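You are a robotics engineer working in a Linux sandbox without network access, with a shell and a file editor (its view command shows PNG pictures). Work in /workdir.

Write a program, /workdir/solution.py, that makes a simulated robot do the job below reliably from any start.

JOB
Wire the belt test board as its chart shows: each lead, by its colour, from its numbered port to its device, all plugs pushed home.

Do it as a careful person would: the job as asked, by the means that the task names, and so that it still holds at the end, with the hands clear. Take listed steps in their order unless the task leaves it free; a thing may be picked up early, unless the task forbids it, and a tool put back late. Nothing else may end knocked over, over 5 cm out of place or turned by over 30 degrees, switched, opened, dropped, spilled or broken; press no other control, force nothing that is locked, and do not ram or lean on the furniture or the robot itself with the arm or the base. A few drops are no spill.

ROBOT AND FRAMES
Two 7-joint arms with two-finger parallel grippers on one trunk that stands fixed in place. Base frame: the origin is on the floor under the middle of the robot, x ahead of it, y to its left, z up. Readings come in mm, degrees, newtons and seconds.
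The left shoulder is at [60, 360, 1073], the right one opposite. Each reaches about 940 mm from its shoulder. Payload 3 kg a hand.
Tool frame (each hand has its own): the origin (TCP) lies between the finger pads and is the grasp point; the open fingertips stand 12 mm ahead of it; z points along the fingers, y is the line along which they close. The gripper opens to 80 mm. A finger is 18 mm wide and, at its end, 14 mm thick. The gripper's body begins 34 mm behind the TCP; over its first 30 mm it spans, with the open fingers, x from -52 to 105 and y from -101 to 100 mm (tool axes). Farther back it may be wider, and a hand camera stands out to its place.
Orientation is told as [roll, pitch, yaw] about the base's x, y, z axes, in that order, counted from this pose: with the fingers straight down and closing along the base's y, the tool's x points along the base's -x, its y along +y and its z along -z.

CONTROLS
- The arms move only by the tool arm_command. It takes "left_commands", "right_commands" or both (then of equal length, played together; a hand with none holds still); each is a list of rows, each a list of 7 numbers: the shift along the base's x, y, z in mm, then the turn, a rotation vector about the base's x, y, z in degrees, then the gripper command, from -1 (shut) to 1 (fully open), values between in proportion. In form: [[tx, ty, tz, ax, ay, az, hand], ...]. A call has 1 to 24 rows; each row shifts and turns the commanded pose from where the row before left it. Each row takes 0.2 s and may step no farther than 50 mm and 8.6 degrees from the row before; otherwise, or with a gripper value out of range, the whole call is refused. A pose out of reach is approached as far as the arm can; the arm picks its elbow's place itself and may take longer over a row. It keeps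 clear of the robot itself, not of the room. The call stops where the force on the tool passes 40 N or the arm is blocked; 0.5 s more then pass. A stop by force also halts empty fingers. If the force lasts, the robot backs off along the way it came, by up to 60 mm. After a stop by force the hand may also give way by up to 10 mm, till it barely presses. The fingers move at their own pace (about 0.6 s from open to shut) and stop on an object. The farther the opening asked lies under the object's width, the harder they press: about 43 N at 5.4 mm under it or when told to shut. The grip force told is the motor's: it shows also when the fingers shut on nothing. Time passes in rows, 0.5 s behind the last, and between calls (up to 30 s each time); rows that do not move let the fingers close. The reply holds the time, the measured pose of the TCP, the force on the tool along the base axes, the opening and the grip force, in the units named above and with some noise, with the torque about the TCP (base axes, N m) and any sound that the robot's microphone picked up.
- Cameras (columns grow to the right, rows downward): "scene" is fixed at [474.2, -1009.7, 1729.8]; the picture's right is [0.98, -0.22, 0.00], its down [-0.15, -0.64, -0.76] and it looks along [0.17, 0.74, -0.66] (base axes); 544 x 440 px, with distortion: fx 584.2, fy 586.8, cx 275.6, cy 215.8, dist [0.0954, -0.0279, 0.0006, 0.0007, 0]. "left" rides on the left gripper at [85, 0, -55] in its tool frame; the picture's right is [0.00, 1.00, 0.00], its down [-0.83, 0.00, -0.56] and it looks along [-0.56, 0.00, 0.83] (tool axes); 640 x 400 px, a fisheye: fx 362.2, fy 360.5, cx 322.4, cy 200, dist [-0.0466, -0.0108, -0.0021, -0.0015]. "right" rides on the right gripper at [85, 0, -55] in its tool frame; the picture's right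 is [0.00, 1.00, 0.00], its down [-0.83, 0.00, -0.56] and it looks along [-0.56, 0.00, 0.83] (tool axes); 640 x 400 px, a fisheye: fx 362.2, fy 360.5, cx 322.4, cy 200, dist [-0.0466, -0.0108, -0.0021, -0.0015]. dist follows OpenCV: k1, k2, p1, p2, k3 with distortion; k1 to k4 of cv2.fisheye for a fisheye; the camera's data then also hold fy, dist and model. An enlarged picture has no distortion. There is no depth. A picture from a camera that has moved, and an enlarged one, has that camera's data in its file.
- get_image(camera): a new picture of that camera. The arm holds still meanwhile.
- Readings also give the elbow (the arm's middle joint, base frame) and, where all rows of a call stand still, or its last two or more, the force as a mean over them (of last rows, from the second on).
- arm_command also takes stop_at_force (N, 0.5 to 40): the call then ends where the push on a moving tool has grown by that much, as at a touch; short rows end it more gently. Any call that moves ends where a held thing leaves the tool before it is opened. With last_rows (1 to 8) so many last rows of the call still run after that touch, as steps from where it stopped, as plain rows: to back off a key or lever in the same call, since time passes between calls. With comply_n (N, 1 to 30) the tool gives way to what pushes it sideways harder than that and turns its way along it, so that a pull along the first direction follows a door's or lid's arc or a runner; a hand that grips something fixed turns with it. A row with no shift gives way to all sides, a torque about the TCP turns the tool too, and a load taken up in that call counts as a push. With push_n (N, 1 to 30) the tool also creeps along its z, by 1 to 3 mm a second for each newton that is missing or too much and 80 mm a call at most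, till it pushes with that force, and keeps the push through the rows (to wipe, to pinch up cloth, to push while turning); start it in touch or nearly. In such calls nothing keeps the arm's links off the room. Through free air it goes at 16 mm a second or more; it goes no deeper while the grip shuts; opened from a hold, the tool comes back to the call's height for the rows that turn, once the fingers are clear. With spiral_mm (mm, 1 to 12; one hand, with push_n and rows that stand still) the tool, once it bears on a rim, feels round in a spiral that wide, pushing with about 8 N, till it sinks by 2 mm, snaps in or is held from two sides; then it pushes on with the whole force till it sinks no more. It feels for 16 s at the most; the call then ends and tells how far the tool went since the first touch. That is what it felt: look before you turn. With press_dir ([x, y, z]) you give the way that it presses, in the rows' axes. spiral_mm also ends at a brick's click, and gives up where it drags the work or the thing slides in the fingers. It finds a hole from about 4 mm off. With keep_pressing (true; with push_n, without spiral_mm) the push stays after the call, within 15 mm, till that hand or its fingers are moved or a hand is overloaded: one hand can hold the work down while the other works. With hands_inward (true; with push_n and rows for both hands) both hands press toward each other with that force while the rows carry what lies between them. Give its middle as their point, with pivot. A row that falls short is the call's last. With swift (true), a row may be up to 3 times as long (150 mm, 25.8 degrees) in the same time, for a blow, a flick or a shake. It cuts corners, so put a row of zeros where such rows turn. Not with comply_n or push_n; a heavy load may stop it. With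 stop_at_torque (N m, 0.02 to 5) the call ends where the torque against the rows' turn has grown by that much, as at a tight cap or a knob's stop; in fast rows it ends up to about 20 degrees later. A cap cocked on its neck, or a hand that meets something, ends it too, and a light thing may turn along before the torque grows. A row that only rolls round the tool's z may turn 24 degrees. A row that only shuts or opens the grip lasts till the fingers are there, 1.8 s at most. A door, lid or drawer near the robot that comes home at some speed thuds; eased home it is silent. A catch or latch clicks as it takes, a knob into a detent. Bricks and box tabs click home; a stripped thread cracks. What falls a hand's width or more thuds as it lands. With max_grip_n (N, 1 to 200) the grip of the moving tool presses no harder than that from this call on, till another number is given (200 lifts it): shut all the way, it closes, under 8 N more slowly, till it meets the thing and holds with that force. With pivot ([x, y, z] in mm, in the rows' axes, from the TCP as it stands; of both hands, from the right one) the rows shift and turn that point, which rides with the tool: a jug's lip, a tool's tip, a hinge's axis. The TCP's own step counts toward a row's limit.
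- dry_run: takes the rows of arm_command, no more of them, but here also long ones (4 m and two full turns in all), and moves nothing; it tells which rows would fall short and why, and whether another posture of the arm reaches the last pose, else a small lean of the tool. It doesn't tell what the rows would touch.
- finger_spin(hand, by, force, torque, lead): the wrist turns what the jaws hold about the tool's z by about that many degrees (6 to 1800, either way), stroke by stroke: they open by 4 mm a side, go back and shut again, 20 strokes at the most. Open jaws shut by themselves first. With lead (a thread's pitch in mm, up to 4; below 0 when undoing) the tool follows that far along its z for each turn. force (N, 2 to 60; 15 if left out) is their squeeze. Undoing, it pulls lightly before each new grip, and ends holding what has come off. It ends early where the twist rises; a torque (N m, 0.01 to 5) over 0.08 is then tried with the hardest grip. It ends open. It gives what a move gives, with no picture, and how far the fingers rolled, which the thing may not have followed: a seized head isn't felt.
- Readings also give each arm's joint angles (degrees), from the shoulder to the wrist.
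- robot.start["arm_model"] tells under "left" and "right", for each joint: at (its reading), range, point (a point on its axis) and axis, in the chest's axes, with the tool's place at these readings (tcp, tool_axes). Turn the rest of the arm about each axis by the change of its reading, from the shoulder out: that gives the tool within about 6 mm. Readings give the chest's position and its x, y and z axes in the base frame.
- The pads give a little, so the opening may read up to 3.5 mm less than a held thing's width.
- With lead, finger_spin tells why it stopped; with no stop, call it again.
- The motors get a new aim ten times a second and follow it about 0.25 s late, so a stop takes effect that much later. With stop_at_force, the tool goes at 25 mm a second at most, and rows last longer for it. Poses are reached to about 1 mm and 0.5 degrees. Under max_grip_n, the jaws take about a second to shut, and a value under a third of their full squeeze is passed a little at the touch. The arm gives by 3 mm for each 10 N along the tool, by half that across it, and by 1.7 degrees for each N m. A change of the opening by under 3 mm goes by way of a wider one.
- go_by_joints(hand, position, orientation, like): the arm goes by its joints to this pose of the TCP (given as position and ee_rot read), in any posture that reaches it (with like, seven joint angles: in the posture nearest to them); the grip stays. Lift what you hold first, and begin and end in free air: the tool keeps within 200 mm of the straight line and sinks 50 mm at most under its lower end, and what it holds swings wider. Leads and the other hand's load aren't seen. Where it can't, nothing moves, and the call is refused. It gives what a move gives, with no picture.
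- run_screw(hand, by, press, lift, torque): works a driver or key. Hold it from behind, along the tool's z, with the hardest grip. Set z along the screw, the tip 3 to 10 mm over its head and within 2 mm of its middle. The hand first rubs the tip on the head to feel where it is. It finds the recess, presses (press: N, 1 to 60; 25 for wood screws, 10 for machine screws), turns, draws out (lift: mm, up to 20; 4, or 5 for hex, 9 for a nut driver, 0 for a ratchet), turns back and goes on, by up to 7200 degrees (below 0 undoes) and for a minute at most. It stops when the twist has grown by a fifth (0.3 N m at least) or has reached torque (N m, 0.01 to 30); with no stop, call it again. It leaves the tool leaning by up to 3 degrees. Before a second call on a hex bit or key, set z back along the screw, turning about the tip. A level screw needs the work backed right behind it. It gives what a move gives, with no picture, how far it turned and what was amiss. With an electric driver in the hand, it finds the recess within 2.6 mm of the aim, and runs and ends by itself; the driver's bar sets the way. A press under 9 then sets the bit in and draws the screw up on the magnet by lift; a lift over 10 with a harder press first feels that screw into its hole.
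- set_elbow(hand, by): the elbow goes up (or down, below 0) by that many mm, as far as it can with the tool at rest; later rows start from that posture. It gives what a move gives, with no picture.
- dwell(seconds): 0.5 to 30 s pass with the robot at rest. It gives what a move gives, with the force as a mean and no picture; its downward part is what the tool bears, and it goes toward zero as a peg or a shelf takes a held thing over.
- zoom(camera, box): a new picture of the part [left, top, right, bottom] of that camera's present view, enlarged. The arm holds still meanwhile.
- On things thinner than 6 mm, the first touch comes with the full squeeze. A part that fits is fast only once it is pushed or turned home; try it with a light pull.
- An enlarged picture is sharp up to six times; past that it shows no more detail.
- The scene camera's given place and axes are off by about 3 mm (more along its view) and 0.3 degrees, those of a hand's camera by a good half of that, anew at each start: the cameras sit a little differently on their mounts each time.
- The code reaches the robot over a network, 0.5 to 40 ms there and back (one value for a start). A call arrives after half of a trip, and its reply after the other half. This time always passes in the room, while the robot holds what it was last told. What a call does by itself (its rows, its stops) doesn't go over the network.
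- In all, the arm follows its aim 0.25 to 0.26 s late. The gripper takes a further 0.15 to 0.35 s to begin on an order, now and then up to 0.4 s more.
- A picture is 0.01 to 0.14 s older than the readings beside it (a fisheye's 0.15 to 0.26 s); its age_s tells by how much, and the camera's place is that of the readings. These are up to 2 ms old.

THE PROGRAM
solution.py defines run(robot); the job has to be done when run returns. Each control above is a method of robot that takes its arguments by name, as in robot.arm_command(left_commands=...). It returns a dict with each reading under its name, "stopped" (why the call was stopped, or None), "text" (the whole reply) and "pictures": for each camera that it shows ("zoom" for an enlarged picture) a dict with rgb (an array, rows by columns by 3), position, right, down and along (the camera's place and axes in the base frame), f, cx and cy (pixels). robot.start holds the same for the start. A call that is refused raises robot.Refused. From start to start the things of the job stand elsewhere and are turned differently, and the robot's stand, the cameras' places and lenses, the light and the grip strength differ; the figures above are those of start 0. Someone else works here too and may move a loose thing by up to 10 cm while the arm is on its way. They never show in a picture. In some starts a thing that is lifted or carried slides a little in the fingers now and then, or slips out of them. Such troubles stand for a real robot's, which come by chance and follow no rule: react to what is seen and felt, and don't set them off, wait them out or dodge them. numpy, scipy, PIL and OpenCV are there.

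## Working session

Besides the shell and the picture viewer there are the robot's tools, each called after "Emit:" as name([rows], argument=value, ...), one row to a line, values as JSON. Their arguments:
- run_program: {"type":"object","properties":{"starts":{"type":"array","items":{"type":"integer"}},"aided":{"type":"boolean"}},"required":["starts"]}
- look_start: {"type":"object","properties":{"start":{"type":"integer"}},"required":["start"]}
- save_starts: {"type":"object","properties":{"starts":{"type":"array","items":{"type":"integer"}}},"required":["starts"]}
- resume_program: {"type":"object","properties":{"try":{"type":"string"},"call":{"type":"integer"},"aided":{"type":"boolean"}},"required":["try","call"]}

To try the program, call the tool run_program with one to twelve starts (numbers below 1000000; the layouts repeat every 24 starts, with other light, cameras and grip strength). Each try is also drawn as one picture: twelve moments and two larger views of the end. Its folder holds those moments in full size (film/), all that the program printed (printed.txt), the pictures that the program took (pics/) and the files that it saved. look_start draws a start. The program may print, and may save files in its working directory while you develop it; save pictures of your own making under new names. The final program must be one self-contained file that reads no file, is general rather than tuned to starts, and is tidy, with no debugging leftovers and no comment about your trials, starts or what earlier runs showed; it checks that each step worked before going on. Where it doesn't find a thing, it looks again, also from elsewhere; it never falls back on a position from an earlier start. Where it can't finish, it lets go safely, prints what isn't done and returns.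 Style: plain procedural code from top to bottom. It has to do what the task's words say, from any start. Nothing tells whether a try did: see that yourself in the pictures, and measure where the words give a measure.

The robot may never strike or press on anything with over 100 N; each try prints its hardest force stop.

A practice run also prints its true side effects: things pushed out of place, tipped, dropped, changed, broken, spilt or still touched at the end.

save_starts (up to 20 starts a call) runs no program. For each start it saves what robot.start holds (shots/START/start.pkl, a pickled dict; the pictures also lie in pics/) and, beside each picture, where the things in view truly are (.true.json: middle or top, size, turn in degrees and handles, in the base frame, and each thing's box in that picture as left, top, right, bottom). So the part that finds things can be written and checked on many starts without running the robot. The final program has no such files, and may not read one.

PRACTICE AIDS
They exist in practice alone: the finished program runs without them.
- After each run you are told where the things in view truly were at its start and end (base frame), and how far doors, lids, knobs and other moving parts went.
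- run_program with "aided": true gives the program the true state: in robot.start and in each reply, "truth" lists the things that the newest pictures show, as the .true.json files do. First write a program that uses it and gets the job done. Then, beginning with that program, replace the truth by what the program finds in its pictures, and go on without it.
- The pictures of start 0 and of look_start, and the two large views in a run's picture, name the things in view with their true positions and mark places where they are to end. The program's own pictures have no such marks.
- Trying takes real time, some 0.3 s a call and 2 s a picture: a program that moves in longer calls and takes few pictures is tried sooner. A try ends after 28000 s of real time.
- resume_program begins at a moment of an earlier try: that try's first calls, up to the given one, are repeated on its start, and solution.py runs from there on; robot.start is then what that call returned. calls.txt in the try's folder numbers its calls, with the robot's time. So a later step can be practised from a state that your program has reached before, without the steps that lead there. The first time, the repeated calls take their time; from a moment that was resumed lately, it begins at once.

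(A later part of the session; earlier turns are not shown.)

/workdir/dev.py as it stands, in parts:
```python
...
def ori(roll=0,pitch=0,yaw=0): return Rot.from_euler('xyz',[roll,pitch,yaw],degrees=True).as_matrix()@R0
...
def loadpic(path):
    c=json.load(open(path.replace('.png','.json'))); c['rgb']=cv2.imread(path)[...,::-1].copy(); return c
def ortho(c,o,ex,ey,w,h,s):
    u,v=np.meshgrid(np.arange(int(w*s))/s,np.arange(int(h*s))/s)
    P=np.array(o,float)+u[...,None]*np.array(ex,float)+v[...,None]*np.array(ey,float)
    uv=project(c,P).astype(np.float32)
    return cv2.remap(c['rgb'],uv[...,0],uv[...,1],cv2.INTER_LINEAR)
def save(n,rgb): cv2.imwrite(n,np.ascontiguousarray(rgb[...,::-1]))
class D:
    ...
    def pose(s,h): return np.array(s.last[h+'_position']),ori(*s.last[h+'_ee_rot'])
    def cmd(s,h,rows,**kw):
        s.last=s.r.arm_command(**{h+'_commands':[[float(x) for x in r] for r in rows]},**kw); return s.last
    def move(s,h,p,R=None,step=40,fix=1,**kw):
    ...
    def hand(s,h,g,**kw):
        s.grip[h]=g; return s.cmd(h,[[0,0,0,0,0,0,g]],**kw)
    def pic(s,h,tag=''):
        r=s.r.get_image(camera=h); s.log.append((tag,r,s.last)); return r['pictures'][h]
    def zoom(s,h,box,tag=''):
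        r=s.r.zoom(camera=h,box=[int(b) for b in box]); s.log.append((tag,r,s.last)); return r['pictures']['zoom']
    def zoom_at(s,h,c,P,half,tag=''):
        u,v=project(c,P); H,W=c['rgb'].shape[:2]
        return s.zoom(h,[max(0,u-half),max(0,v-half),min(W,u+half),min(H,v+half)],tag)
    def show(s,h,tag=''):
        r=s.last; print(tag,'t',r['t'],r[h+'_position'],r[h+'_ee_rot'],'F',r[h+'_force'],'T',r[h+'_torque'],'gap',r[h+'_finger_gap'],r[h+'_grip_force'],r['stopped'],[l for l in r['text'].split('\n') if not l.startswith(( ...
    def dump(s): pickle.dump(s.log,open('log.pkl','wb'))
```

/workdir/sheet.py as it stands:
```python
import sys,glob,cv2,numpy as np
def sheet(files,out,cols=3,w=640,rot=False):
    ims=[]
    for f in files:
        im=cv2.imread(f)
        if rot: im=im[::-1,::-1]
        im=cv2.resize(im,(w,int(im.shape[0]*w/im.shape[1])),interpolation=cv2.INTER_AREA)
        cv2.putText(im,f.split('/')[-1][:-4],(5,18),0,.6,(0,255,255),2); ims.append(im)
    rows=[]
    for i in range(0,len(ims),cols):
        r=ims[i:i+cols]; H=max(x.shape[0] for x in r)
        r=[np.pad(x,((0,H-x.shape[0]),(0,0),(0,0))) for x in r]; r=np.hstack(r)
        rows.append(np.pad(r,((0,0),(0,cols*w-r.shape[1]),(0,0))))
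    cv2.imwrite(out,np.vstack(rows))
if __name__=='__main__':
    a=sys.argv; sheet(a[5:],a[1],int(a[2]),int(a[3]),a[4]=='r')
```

Emit:
run_program(starts=[0], aided=true)

```text
start 0: the program ran to its end; ended at 23 s after 30 calls; force stops 0; side effects: wi yellow lead a is still touched; picture: runs/006_start0/film.png
truly, at the start (base frame, mm): yellow lead middle [710.0, 349.0, 743.0]; yellow plug middle [683.0, 208.0, 747.0], turned -1.0 degrees; yellow plug middle [731.0, 207.0, 747.0], turned 178.0 degrees; green lead middle [543.0, -318.0, 741.0]; green plug middle [573.0, -178.0, 747.0], turned -23.0 degrees; green plug middle [617.0, -196.0, 747.0], turned -23.0 degrees; orange lead middle [641.0, 374.0, 743.0]; orange plug middle [586.0, 242.0, 747.0], turned -12.0 degrees; orange plug middle [632.0, 231.0, 747.0], turned 167.0 degrees; blue lead middle [641.0, -333.0, 743.0]; blue plug middle [683.0, -196.0, 747.0], turned 153.0 degrees; blue plug middle [725.0, -217.0, 747.0], turned 152.0 degrees; purple lead middle [561.0, 84.0, 743.0]; purple plug middle [605.0, -53.0, 747.0], turned -152.0 degrees; purple plug middle [647.0, -30.0, 747.0], turned -152.0 degrees
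truly, at the end (base frame, mm): yellow lead middle [588.0, 185.0, 770.0]; yellow plug middle [683.0, 83.0, 826.0], turned 93.0 degrees; yellow plug middle [744.0, 208.0, 748.0], turned 67.0 degrees; green lead middle [543.0, -318.0, 741.0]; green plug middle [573.0, -178.0, 747.0], turned -23.0 degrees; green plug middle [617.0, -196.0, 747.0], turned -23.0 degrees; orange lead middle [637.0, 366.0, 743.0]; orange plug middle [584.0, 239.0, 748.0], turned -7.0 degrees; orange plug middle [625.0, 219.0, 748.0], turned -10.0 degrees; blue lead middle [641.0, -333.0, 743.0]; blue plug middle [683.0, -196.0, 747.0], turned 153.0 degrees; blue plug middle [725.0, -217.0, 747.0], turned 152.0 degrees; purple lead middle [561.0, 84.0, 743.0]; purple plug middle [605.0, -53.0, 747.0], turned -152.0 degrees; purple plug middle [647.0, -30.0, 747.0], turned -152.0 degrees; wiring chart middle [1078.0, -17.0, 873.0], turned -82.0 degrees
 t 3.7 [722.2, 207.8, 830.2] [-0.2, 33.9, -0.1] F [0.2, 1.1, -1.0] T [-0.02, 0.0, -0.04] gap 80.0 0.0 None []
 t 8.8 [683.2, 209.3, 829.0] [-0.1, -0.3, -90.0] F [-0.5, -0.1, -0.3] T [-0.01, -0.01, 0.0] gap 31.8 0.0 None []
 t 10.6 [682.5, 211.6, 764.0] [-0.2, 0.2, -89.9] F [0.4, 0.6, -0.5] T [-0.02, 0.01, -0.04] gap 31.8 0.1 None []
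STOP stopped in row 1 (left hand): the force on the tool changed by as much as was asked; the commanded pose now lies on the row's line, as far along as the tool got
touch t 12.0 [683.0, 212.9, 752.6] [-0.2, 0.2, -89.9] F [-0.5, 0.2, 0.2] T [0.01, 0.02, -0.03] gap 31.8 0.1 stopped in row 1 (left hand): the force on the tool changed by as much as was asked; the commanded pose now lies on the row's line, as far along as the tool got ["stopped in row 1 (left hand): the force on the tool changed by as much as was asked; the commanded pose now lies on the row's line, as far along as the tool got"]
up t 12.7 [683.0, 211.8, 752.2] [-0.2, 0.2, -89.9] F [-0.1, -0.3, 0.2] T [-0.02, 0.0, -0.01] gap 31.8 0.1 None []
shut t 13.9 [683.0, 211.7, 752.2] [-0.2, 0.2, -89.9] F [-0.4, 0.2, -0.6] T [0.0, -0.03, 0.02] gap 13.9 42.8 None []
lift t 14.9 [683.9, 211.1, 827.5] [-0.3, 0.3, -89.9] F [0.0, -0.3, -0.9] T [-0.01, 0.05, 0.01] gap 13.9 42.9 None []
turned t 18.7 [679.7, 82.9, 830.5] [-0.2, 0.0, 0.1] F [-0.6, -0.1, -0.7] T [-0.01, -0.04, -0.01] gap 13.9 43.1 None []
 t 22.7 [679.7, -150.2, 860.0] [0.0, -44.7, 89.9] F [0.0, 0.2, -0.2] T [-0.03, -0.04, 0.0] gap 79.9 0.1 None []
```

```bash
cd /workdir; python3 sheet.py v/a.png 4 480 r $(ls runs/006_start0/pics/*_zoom.png);  python3 sheet.py v/b.png 3 560 r $(ls runs/006_start0/pics/*_left.png| tail -n +3) $(ls runs/006_start0/pics/*_right.png| tail -n 1)
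```

```text
(no output)
```

View /workdir/v/a.png

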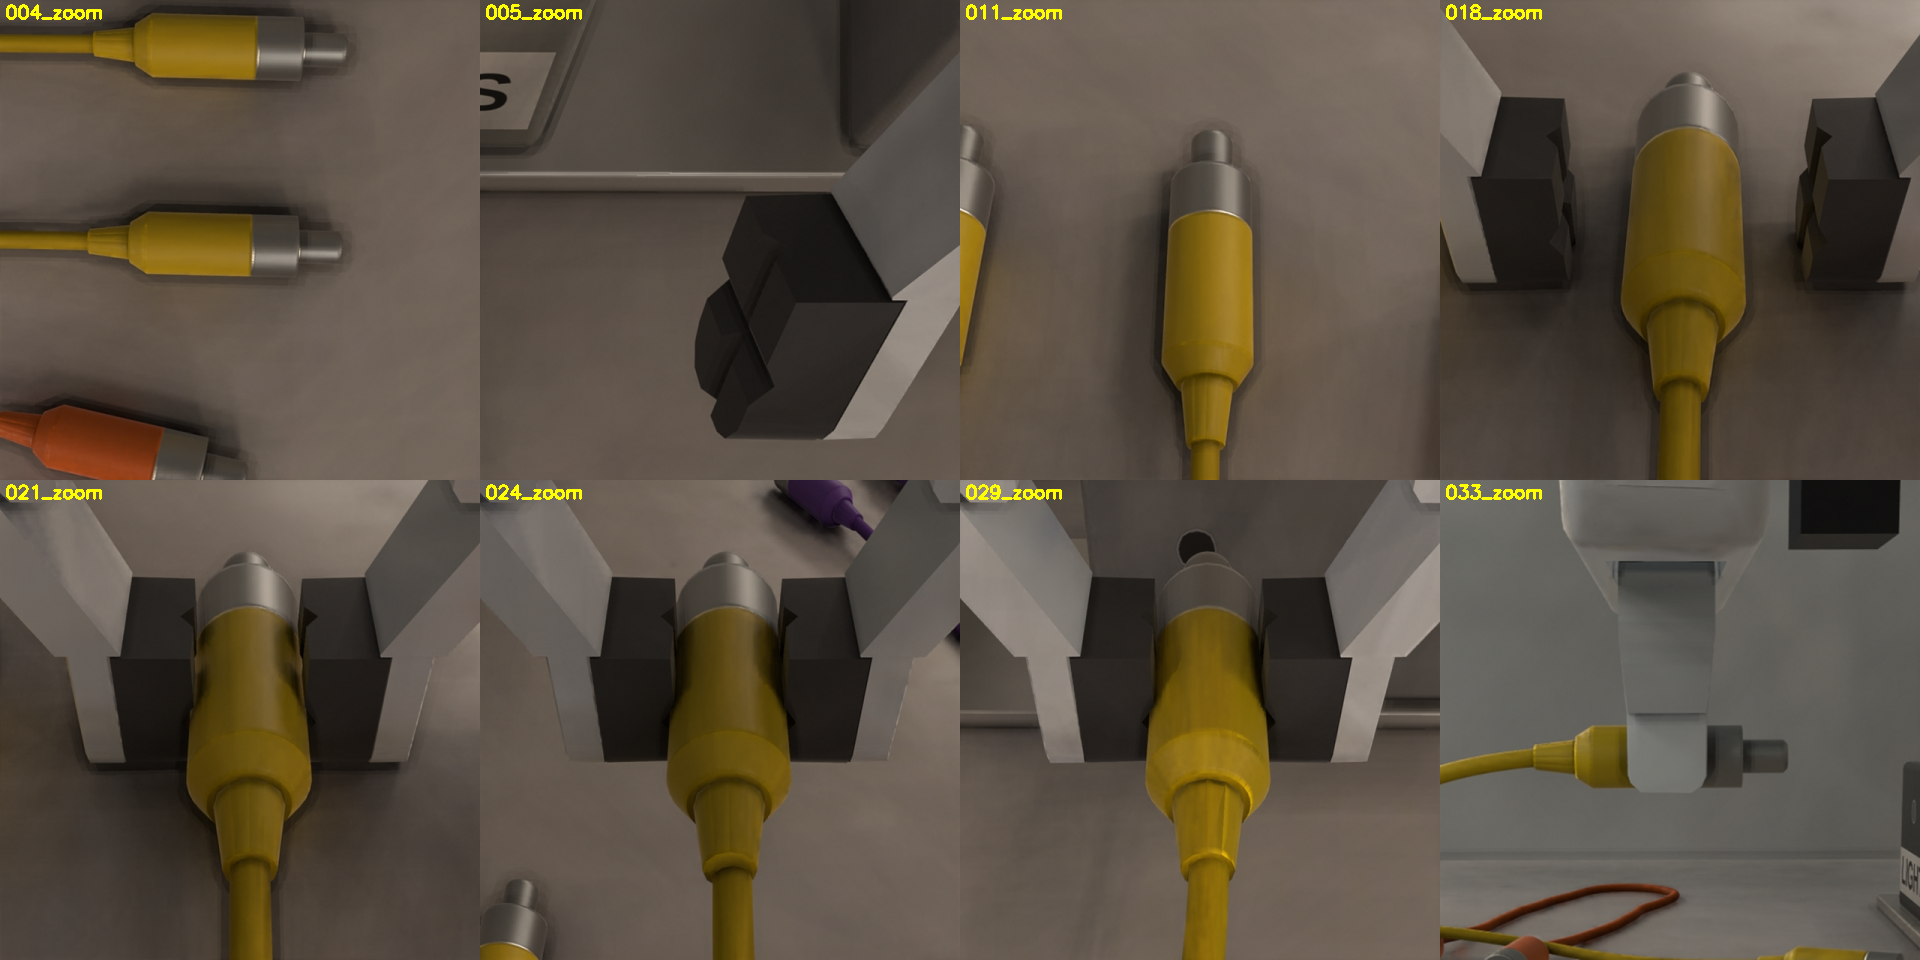

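View /workdir/v/b.png

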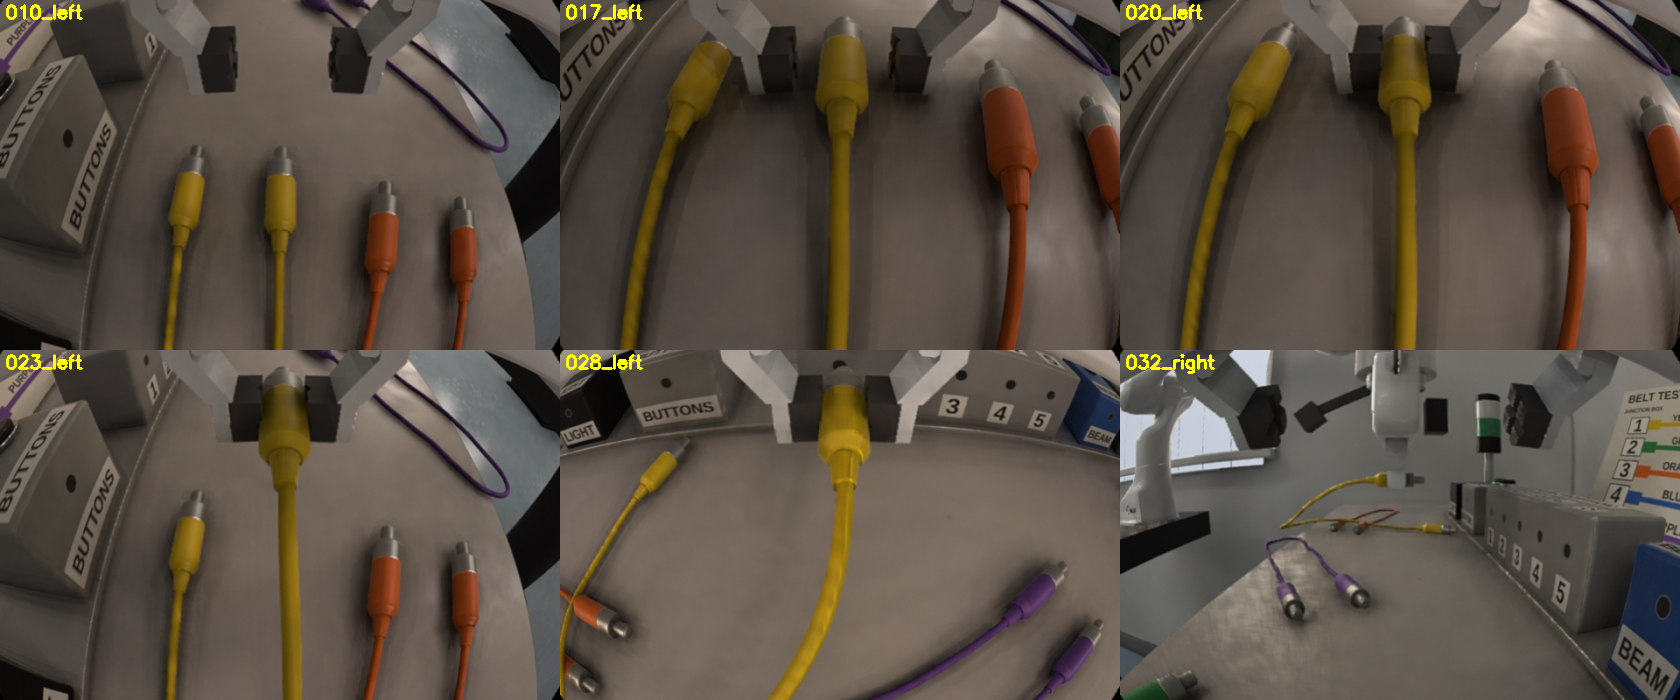

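```bash
cd /workdir; cat > m2.py <<'E'
from dev import *
P='runs/006_start0/pics/'
L=lambda n:loadpic(P+n+'.png')
im=ortho(L('004_zoom'),[683+15,208+50,747.5],[0,-1,0],[-1,0,0],90,30,16)
for x in range(0,90,5): cv2.line(im,(x*16,0),(x*16,30 if x%10==0 else 15),(0,255,255),1); cv2.putText(im,str(x-50),(x*16,45),0,.5,(0,255,255),1)
for y in range(0,30,5): cv2.line(im,(0,y*16),(20,y*16),(0,255,255),1)
im2=ortho(L('033_zoom'),[679.7-50,82.9,830.5+15],[1,0,0],[0,0,-1],90,35,16)
for x in range(0,90,5): cv2.line(im2,(x*16,0),(x*16,30 if x%10==0 else 15),(0,255,255),1); cv2.putText(im2,str(x-50),(x*16,45),0,.5,(0,255,255),1)
for y in range(0,35,5): cv2.line(im2,(0,y*16),(20,y*16),(0,255,255),1)
save('v/a.png',np.vstack([im,im2]))
E
python3 m2.py
```

```text
(no output)
```

View /workdir/v/a.png

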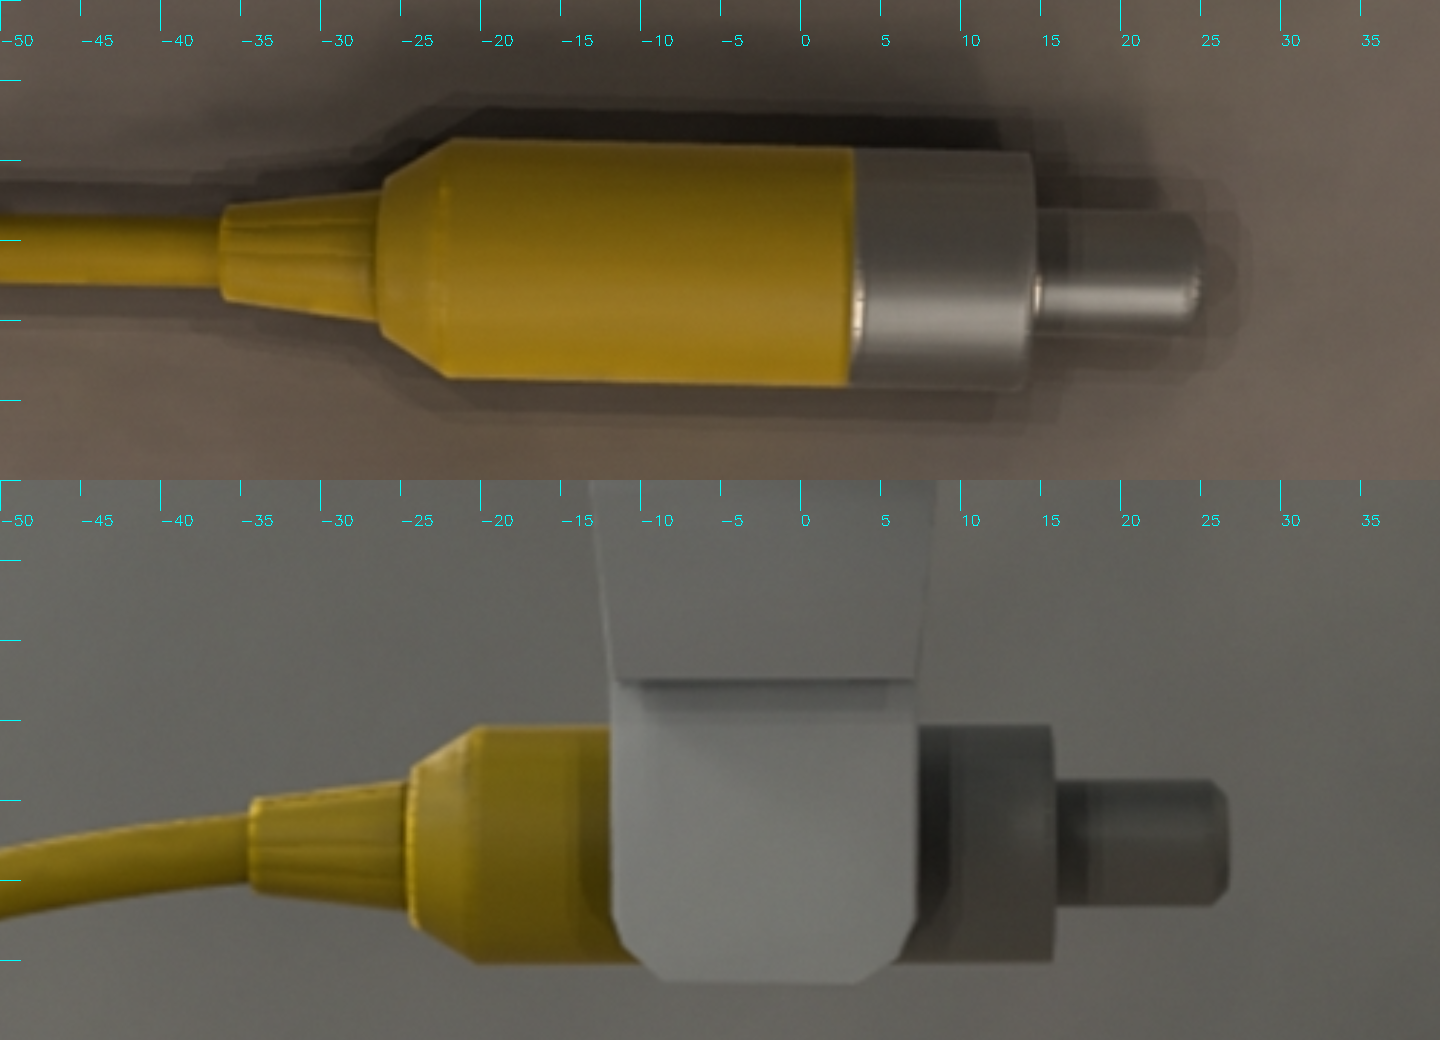

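```bash
cd /workdir; cat runs/006_start0/calls.txt | tail -9; cat > solution.py <<'E'
import sys; sys.path.insert(0,'/workdir')
from dev import *
def run(robot):
    d=D(robot); h='left'; d.grip[h]=-1
    d.move(h,[748,84.3,795.2],ori(0,0,0),fix=3); d.show(h,'pre')
    for i in range(20):
        r=d.cmd(h,[[1.2,0,0,0,0,0,-1]]); d.show(h,f'in{i}')
        if r['stopped'] or abs(r['left_force'][0])>28: break
        if i in (4,12):
            c=d.pic('right'); d.zoom_at('right',c,[770,84,790],50)
    c=d.pic('right'); d.zoom_at('right',c,[770,84,790],50)
    for i in range(6):
        r=d.cmd(h,[[-1.2,0,0,0,0,0,-1]]); d.show(h,f'out{i}')
        if r['left_force'][0]>4: break
    d.hand(h,-.4); d.show(h,'open')
    p,_=d.pose(h)
    d.move(h,p+[0,0,50],fix=0)
    c=d.pic('right'); d.zoom_at('right',c,[770,84,790],50)
    c=d.pic('left')
    d.move(h,[700,84,900],ori(0,-20,0),fix=0)
    c=d.pic('left'); d.zoom_at('left',c,[770,84,790],60)
    d.dump()
E
```

```text
22 15.0 s zoom
23 18.0 s arm_command
24 18.7 s arm_command
25 18.7 s get_image
26 18.8 s zoom
27 21.9 s arm_command
28 22.7 s arm_command
29 22.7 s get_image
30 22.8 s zoom
```

Emit:
resume_program(try="006_start0", call=28, aided=true)

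```text
start 0: the program ran to its end; ended at 50 s after 44 calls; force stops 0; side effects: none; picture: runs/007_start0/film.png
truly, at the start (base frame, mm): yellow lead middle [710.0, 349.0, 743.0]; yellow plug middle [683.0, 208.0, 747.0], turned -1.0 degrees; yellow plug middle [731.0, 207.0, 747.0], turned 178.0 degrees; green lead middle [543.0, -318.0, 741.0]; green plug middle [573.0, -178.0, 747.0], turned -23.0 degrees; green plug middle [617.0, -196.0, 747.0], turned -23.0 degrees; orange lead middle [641.0, 374.0, 743.0]; orange plug middle [586.0, 242.0, 747.0], turned -12.0 degrees; orange plug middle [632.0, 231.0, 747.0], turned 167.0 degrees; blue lead middle [641.0, -333.0, 743.0]; blue plug middle [683.0, -196.0, 747.0], turned 153.0 degrees; blue plug middle [725.0, -217.0, 747.0], turned 152.0 degrees; purple lead middle [561.0, 84.0, 743.0]; purple plug middle [605.0, -53.0, 747.0], turned -152.0 degrees; purple plug middle [647.0, -30.0, 747.0], turned -152.0 degrees
truly, at the end (base frame, mm): yellow lead middle [637.0, 179.0, 757.0]; yellow plug middle [770.0, 84.0, 792.0], turned 101.0 degrees; yellow plug middle [759.0, 198.0, 747.0], turned 53.0 degrees; green lead middle [543.0, -318.0, 741.0]; green plug middle [573.0, -178.0, 747.0], turned -23.0 degrees; green plug middle [617.0, -196.0, 747.0], turned -23.0 degrees; orange lead middle [622.0, 354.0, 743.0]; orange plug middle [596.0, 206.0, 748.0], turned 4.0 degrees; orange plug middle [632.0, 222.0, 748.0], turned -9.0 degrees; blue lead middle [641.0, -333.0, 743.0]; blue plug middle [683.0, -196.0, 747.0], turned 153.0 degrees; blue plug middle [725.0, -217.0, 747.0], turned 152.0 degrees; purple lead middle [561.0, 84.0, 743.0]; purple plug middle [605.0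, -53.0, 747.0], turned -152.0 degrees; purple plug middle [647.0, -30.0, 747.0], turned -152.0 degrees; wiring chart middle [1078.0, -17.0, 873.0], turned -82.0 degrees
] F [0.5, -0.1, -0.7] T [-0.01, 0.0, -0.03] gap 13.9 43.0 None []
in6 t 30.9 [755.6, 84.8, 795.9] [-0.2, -0.2, 0.2] F [-0.3, 0.3, 0.3] T [-0.03, -0.02, -0.02] gap 13.9 42.9 None []
in7 t 31.7 [757.0, 84.1, 796.5] [-0.2, -0.2, 0.1] F [-1.4, -0.2, 1.8] T [0.02, -0.04, -0.05] gap 13.9 43.4 None []
in8 t 32.4 [757.6, 84.3, 796.2] [-0.2, -0.3, 0.1] F [-1.9, -1.0, 1.8] T [-0.01, -0.09, -0.06] gap 13.9 42.6 None []
in9 t 33.1 [759.2, 84.3, 796.3] [-0.2, -0.2, 0.1] F [-3.9, -0.4, 3.0] T [-0.01, -0.06, -0.01] gap 13.9 42.9 None []
in10 t 33.9 [760.2, 84.3, 796.5] [-0.2, -0.3, 0.1] F [-4.5, -0.9, 3.5] T [-0.04, -0.1, 0.0] gap 13.9 43.4 None []
in11 t 34.6 [761.2, 84.1, 796.4] [-0.2, -0.3, 0.1] F [-6.4, -0.4, 2.8] T [0.0, -0.09, -0.01] gap 13.9 43.1 None []
in12 t 35.3 [761.7, 84.2, 796.4] [-0.2, -0.2, 0.0] F [-8.7, -0.7, 3.6] T [-0.03, -0.07, -0.05] gap 13.9 43.2 None []
in13 t 36.2 [762.4, 84.3, 796.5] [-0.2, -0.2, 0.1] F [-10.2, 0.7, 4.8] T [0.0, -0.07, 0.0] gap 13.9 43.3 None []
in14 t 36.9 [762.8, 84.3, 796.5] [-0.2, -0.1, 0.1] F [-12.9, -0.6, 4.7] T [-0.02, -0.09, -0.01] gap 13.9 42.9 None []
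in15 t 37.6 [764.3, 84.5, 796.3] [-0.2, -0.2, 0.1] F [-9.3, -0.7, 4.5] T [0.0, -0.05, -0.06] gap 13.9 42.9 None []
in16 t 38.4 [765.9, 84.2, 796.4] [-0.1, -0.1, 0.2] F [-8.1, 1.1, 4.4] T [0.01, -0.06, 0.05] gap 13.9 43.1 None ['heard: snap']
in17 t 39.1 [766.9, 83.9, 796.3] [-0.1, -0.1, 0.2] F [-9.3, 1.1, 4.6] T [-0.05, -0.08, -0.01] gap 13.9 42.9 None []
in18 t 39.9 [766.9, 83.8, 796.4] [-0.1, 0.0, 0.2] F [-12.4, 1.4, 5.6] T [-0.02, -0.07, 0.03] gap 13.9 42.9 None []
in19 t 40.6 [766.9, 83.8, 796.4] [-0.1, 0.1, 0.2] F [-16.6, 1.3, 5.6] T [-0.01, -0.03, 0.07] gap 13.9 43.2 None []
out0 t 41.4 [766.9, 83.8, 796.4] [-0.1, 0.1, 0.2] F [-17.0, 1.1, 5.9] T [0.03, -0.01, 0.06] gap 13.9 43.2 None []
out1 t 42.1 [766.9, 83.9, 796.4] [-0.1, 0.0, 0.1] F [-12.2, -0.2, 5.2] T [0.02, -0.02, 0.02] gap 13.9 43.6 None []
out2 t 42.9 [766.9, 83.9, 796.3] [-0.2, -0.1, 0.0] F [-5.1, -1.7, 3.4] T [-0.03, 0.0, -0.06] gap 13.9 42.8 None []
out3 t 43.6 [766.9, 83.9, 796.3] [-0.2, -0.2, 0.1] F [-0.7, -1.9, 2.3] T [-0.02, -0.01, -0.03] gap 13.9 43.3 None []
out4 t 44.4 [766.9, 83.9, 796.3] [-0.2, -0.3, 0.0] F [2.7, -3.1, 1.5] T [-0.04, -0.01, -0.11] gap 13.9 42.9 None []
out5 t 45.1 [766.7, 84.0, 796.2] [-0.3, -0.5, 0.0] F [8.2, -4.0, -0.3] T [-0.01, -0.01, -0.07] gap 13.9 42.7 None []
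open t 46.6 [766.8, 84.0, 796.2] [-0.3, -0.5, 0.0] F [0.9, 0.1, 0.2] T [-0.02, -0.03, 0.01] gap 23.9 0.0 None []
```

```bash
cd /workdir; python3 sheet.py v/a.png 3 560 r $(ls runs/007_start0/pics/*_zoom.png) $(ls runs/007_start0/pics/*_left.png|tail -1)
```

```text
(no output)
```

View /workdir/v/a.png

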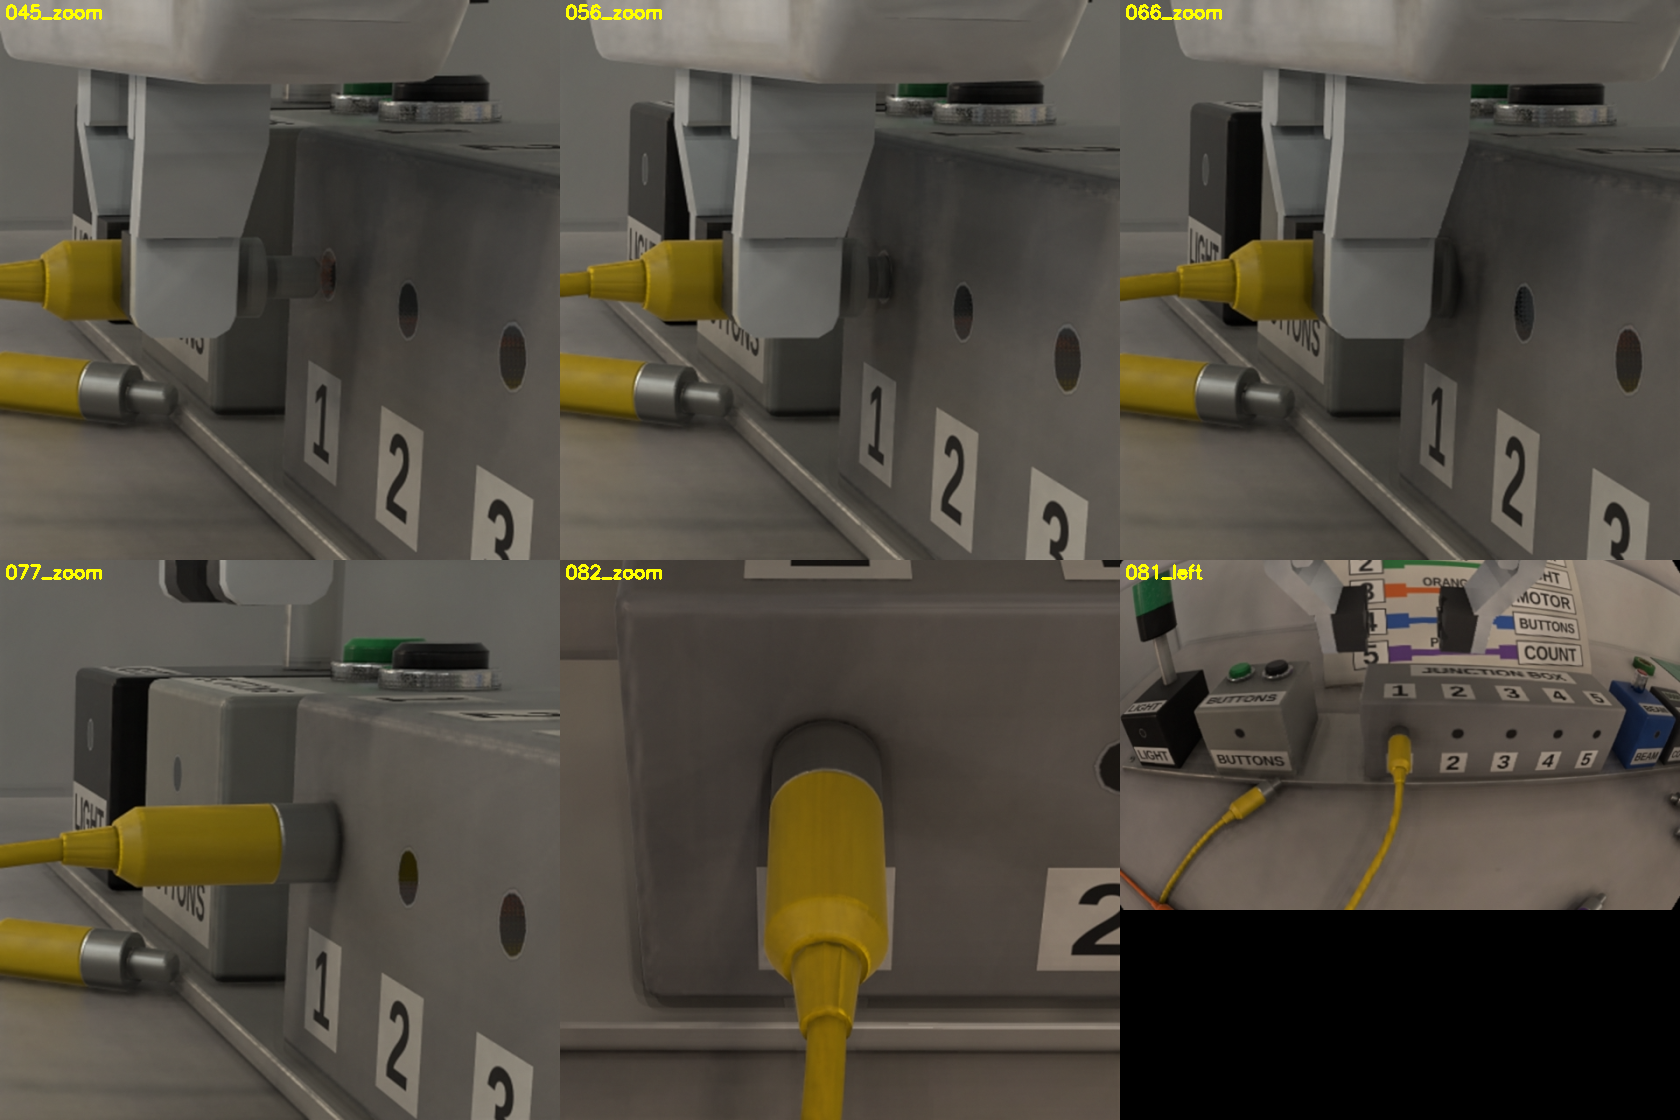

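View /workdir/runs/007_start0/film.png

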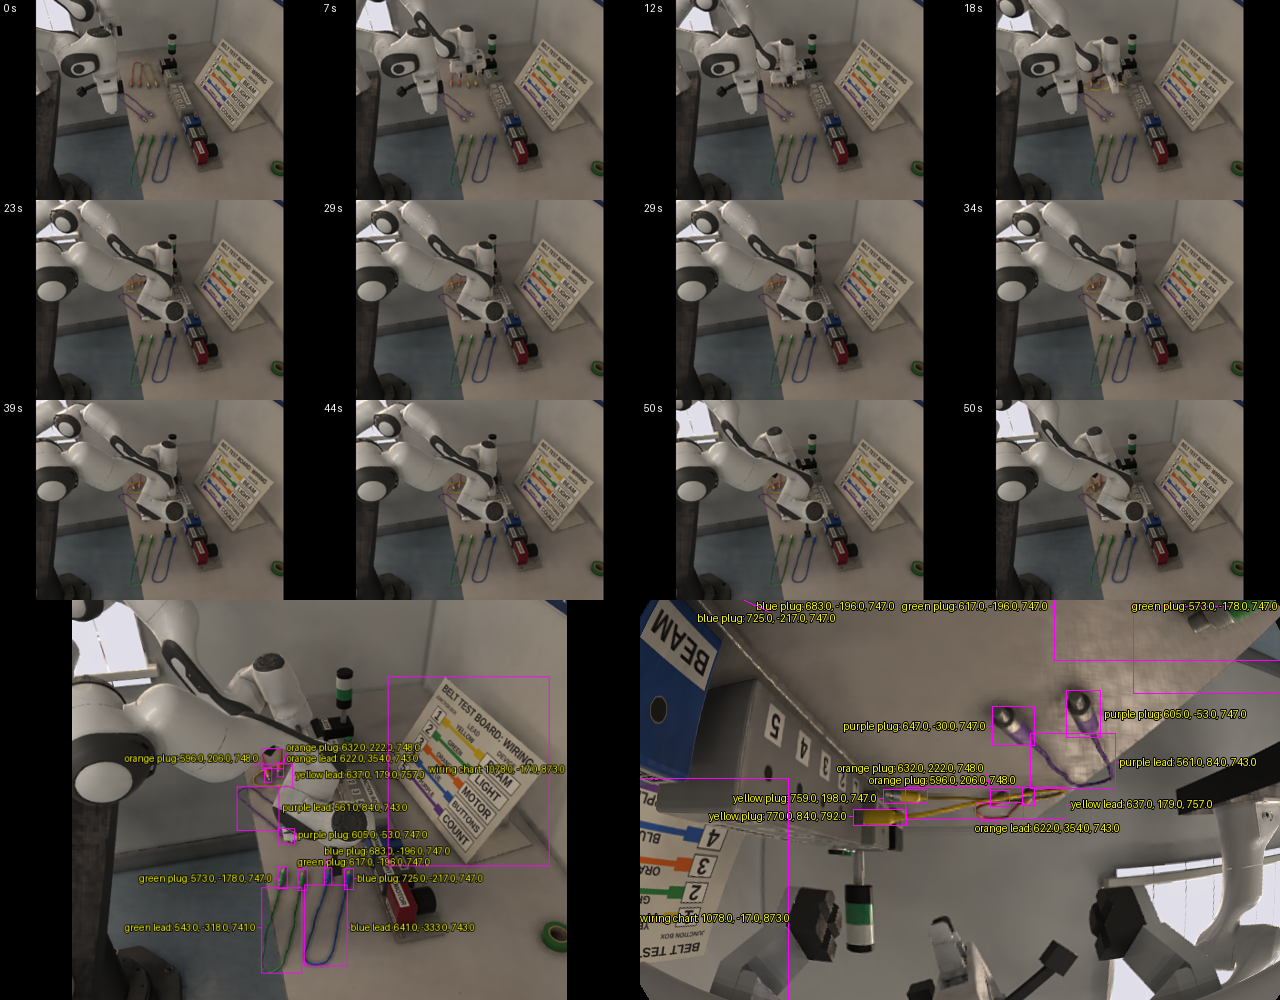

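```bash
cd /workdir; cat > solution.py <<'E'
import sys; sys.path.insert(0,'/workdir')
from dev import *
def top(d,h,y):
    d.move(h,[700,y,1080],ori(0,34,0),fix=0); c=d.pic(h)
    save(f'top{len(d.log):02d}.png',ortho(c,[900,600,745],[0,-1,0],[-1,0,0],1200,450,1))
def run(robot):
    d=D(robot); h='left'; d.grip[h]=-1
    d.move('right',[550,-350,1000],ori(0,0,0),fix=0)
    d.move(h,[680,84,1000],ori(0,0,0),fix=0); d.show(h)
    d.move('right',[560,-300,950],ori(0,-50,80),fix=0); d.pic('right')
    d.move(h,[680,84,1120],ori(0,0,0),fix=0); d.pic('right'); d.show(h)
    d.move(h,[680,84,1250],ori(0,0,0),fix=0); d.pic('right'); r=robot.dwell(seconds=2); d.last=r; d.show(h)
    d.move(h,[680,200,1250],ori(0,0,-90),fix=0); d.pic('right')
    d.move(h,[640,200,1000],ori(0,0,-90),fix=0); d.pic('right')
    d.move('right',[500,-400,1000],ori(0,0,0),fix=0)
    d.move(h,[640,-50,800],ori(0,0,-90),fix=0)
    d.move(h,[640,-50,755],ori(0,0,-90),fix=0); d.pic('left')
    d.hand(h,0); d.move(h,[640,-50,850],fix=0)
    top(d,h,100)
    d.dump()
E
```

```text
(no output)
```

Emit:
resume_program(try="006_start0", call=28, aided=true)

```text
start 0: the program ran to its end; ended at 52 s after 21 calls; force stops 0; side effects: none; picture: runs/008_start0/film.png
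truly, at the start (base frame, mm): yellow lead middle [710.0, 349.0, 743.0]; yellow plug middle [683.0, 208.0, 747.0], turned -1.0 degrees; yellow plug middle [731.0, 207.0, 747.0], turned 178.0 degrees; green lead middle [543.0, -318.0, 741.0]; green plug middle [573.0, -178.0, 747.0], turned -23.0 degrees; green plug middle [617.0, -196.0, 747.0], turned -23.0 degrees; orange lead middle [641.0, 374.0, 743.0]; orange plug middle [586.0, 242.0, 747.0], turned -12.0 degrees; orange plug middle [632.0, 231.0, 747.0], turned 167.0 degrees; blue lead middle [641.0, -333.0, 743.0]; blue plug middle [683.0, -196.0, 747.0], turned 153.0 degrees; blue plug middle [725.0, -217.0, 747.0], turned 152.0 degrees; purple lead middle [561.0, 84.0, 743.0]; purple plug middle [605.0, -53.0, 747.0], turned -152.0 degrees; purple plug middle [647.0, -30.0, 747.0], turned -152.0 degrees
truly, at the end (base frame, mm): yellow lead middle [683.0, 86.0, 744.0]; yellow plug middle [633.0, -59.0, 748.0], turned -162.0 degrees; yellow plug middle [758.0, -46.0, 748.0], turned -170.0 degrees; green lead middle [543.0, -318.0, 741.0]; green plug middle [573.0, -178.0, 747.0], turned -23.0 degrees; green plug middle [617.0, -196.0, 747.0], turned -23.0 degrees; orange lead middle [631.0, 327.0, 743.0]; orange plug middle [581.0, 208.0, 748.0], turned 1.0 degrees; orange plug middle [622.0, 173.0, 748.0], turned 169.0 degrees; blue lead middle [641.0, -333.0, 743.0]; blue plug middle [683.0, -196.0, 747.0], turned 153.0 degrees; blue plug middle [725.0, -217.0, 747.0], turned 152.0 degrees; purple lead middle [561.0, 80.0, 743.0]; purple plug middle [600.0, -59.0, 748.0], turned -152.0 degrees; purple plug middle [652.0, -33.0, 748.0], turned -149.0 degrees; wiring chart middle [1078.0, -17.0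, 873.0], turned -82.0 degrees
 t 27.2 [679.4, 86.3, 1001.7] [-0.2, -0.1, 0.2] F [0.0, 0.2, -1.0] T [-0.03, -0.05, 0.0] gap 13.9 42.9 None []
 t 31.7 [681.2, 83.6, 1119.3] [0.4, 0.1, -0.1] F [-0.1, -0.4, 0.3] T [-0.01, -0.06, -0.04] gap 13.9 43.3 None []
 t 35.8 [677.6, 82.3, 1249.4] [-0.2, -0.1, -0.1] F [0.7, 0.0, 0.3] T [0.0, -0.01, -0.03] gap 13.9 43.0 None []
```

```bash
cd /workdir; python3 sheet.py v/a.png 3 560 r $(ls runs/008_start0/pics/*_right.png|tail -5) $(ls runs/008_start0/pics/*_left.png|tail -1); ls runs/008_start0
```

```text
calls.txt
film
film.png
log.pkl
pics
printed.txt
solution.py
top07.png
```

View /workdir/v/a.png

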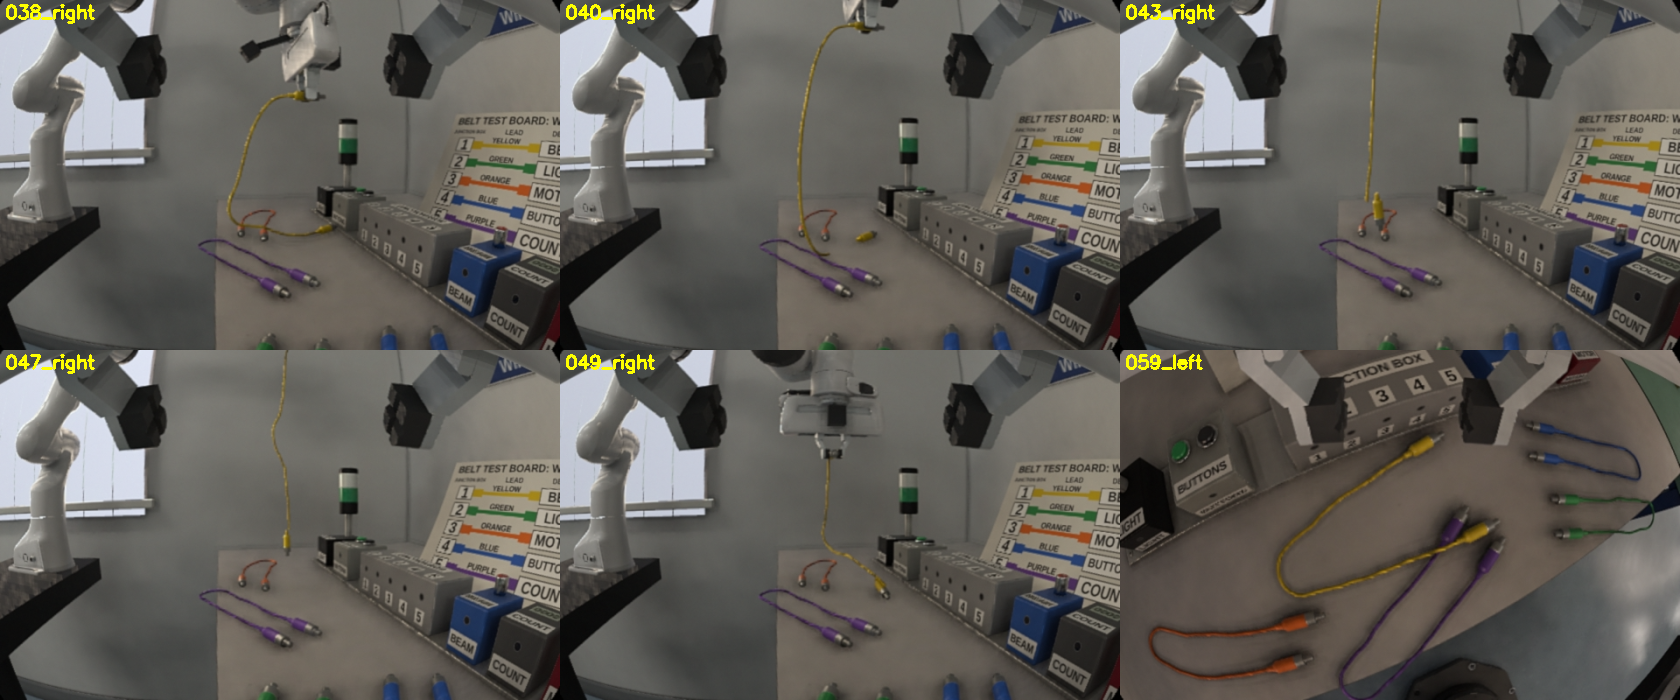

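```bash
cd /workdir; cat > solution.py <<'E'
import sys,time; sys.path.insert(0,'/workdir')
from dev import *
T=[]
def top(d):
    c=d.zoom('scene',[60,140,500,400])
    T.append(ortho(c,[850,500,745],[0,-1,0],[-1,0,0],1000,380,.8)); print('real',time.time()-t0,d.last['t'])
    print([(t['centre'],t['yaw']) for t in d.log[-1][1]['truth'] if t['name']=='purple plug'])
def run(robot):
    global t0; t0=time.time()
    d=D(robot); h='left'
    d.move('right',[450,-500,1100],ori(0,0,0),fix=0)
    d.grip[h]=-.2
    d.move(h,[664,-63,830],ori(0,0,-90),fix=0)
    d.move(h,[664,-63,753],ori(0,0,-90),fix=1)
    d.hand(h,-1); d.show(h)
    d.move(h,[664,-63,790],fix=0); top(d)
    for p,y in (([620,0,790],-135),([600,100,790],-180),([600,200,790],-225),([640,300,790],-250),([660,380,790],-250)):
        d.move(h,p,ori(0,0,y),fix=0,step=20); top(d)
    d.move(h,[660,380,756],fix=0); d.hand(h,0)
    d.move(h,[600,450,900],fix=0); top(d)
    d.last=robot.dwell(seconds=10); top(d)
    save('top.png',np.vstack([np.hstack(T[i:i+2]) for i in range(0,8,2)]))
E
```

```text
(no output)
```

Emit:
run_program(starts=[23], aided=true)

```text
start 23: the program ran to its end; ended at 31 s after 23 calls; force stops 0; side effects: none; picture: runs/009_start23/film.png
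truly, at the start (base frame, mm): yellow lead middle [741.0, 315.0, 743.0]; yellow plug middle [678.0, 188.0, 747.0], turned -20.0 degrees; yellow plug middle [722.0, 172.0, 747.0], turned 159.0 degrees; green lead middle [561.0, -430.0, 743.0]; green plug middle [572.0, -287.0, 747.0], turned 161.0 degrees; green plug middle [619.0, -299.0, 747.0], turned -14.0 degrees; orange lead middle [612.0, 359.0, 743.0]; orange plug middle [589.0, 218.0, 747.0], turned 1.0 degrees; orange plug middle [636.0, 218.0, 747.0], turned 180.0 degrees; blue lead middle [664.0, -415.0, 743.0]; blue plug middle [670.0, -272.0, 747.0], turned 168.0 degrees; blue plug middle [717.0, -282.0, 747.0], turned 167.0 degrees; purple lead middle [669.0, 74.0, 743.0]; purple plug middle [664.0, -66.0, 747.0], turned 0.0 degrees; purple plug middle [711.0, -66.0, 747.0], turned 180.0 degrees
truly, at the end (base frame, mm): yellow lead middle [741.0, 315.0, 743.0]; yellow plug middle [679.0, 189.0, 748.0], turned -18.0 degrees; yellow plug middle [721.0, 172.0, 748.0], turned 160.0 degrees; green lead middle [561.0, -430.0, 743.0]; green plug middle [572.0, -287.0, 747.0], turned 161.0 degrees; green plug middle [619.0, -299.0, 747.0], turned -14.0 degrees; orange lead middle [613.0, 358.0, 743.0]; orange plug middle [588.0, 218.0, 747.0], turned 180.0 degrees; orange plug middle [640.0, 216.0, 748.0], turned -2.0 degrees; blue lead middle [664.0, -415.0, 743.0]; blue plug middle [670.0, -272.0, 747.0], turned 168.0 degrees; blue plug middle [717.0, -282.0, 747.0], turned 167.0 degrees; purple lead middle [692.0, 125.0, 755.0]; purple plug middle [647.0, 249.0, 756.0], turned 62.0 degrees; purple plug middle [744.0, -61.0, 748.0], turned 8.0 degrees
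 t 8.5 [664.2, -62.7, 752.6] [0.0, 0.0, -89.7] F [-1.0, -0.4, 0.6] T [-0.02, 0.01, -0.02] gap 13.7 32.2 None []
real 9.654623985290527 9.3
[([665.0, -66.0, 787.0], 152.0), ([720.0, -67.0, 747.0], -1.0)]
real 15.551095485687256 11.3
[([619.0, -1.0, 784.0], 93.0), ([744.0, -65.0, 748.0], 17.0)]
real 20.29391360282898 13.2
[([595.0, 100.0, 785.0], 65.0), ([746.0, -62.0, 748.0], -158.0)]
real 27.474292993545532 14.9
[([599.0, 202.0, 787.0], 59.0), ([746.0, -62.0, 748.0], -158.0)]
STOP stopped in row 5 (left hand): the arm was blocked (forearm on something outside); the commanded pose is now the measured one
real 33.807504177093506 16.7
[([622.0, 262.0, 785.0], 16.0), ([745.0, -61.0, 748.0], 24.0)]
STOP stopped in row 2 (left hand): the arm was blocked (forearm on something outside); the commanded pose is now the measured one
real 37.2440288066864 17.7
[([624.0, 262.0, 787.0], 11.0), ([745.0, -61.0, 748.0], 25.0)]
STOP stopped in row 2 (left hand): the arm was blocked (forearm on something outside); the commanded pose is now the measured one
STOP stopped in row 2 (left hand): the arm was blocked (forearm on something outside); the commanded pose is now the measured one
real 44.656036376953125 20.4
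[([647.0, 249.0, 756.0], 62.0), ([744.0, -61.0, 748.0], 8.0)]
real 51.87067151069641 30.9
[([647.0, 249.0, 756.0], 62.0), ([744.0, -61.0, 748.0], 8.0)]
```

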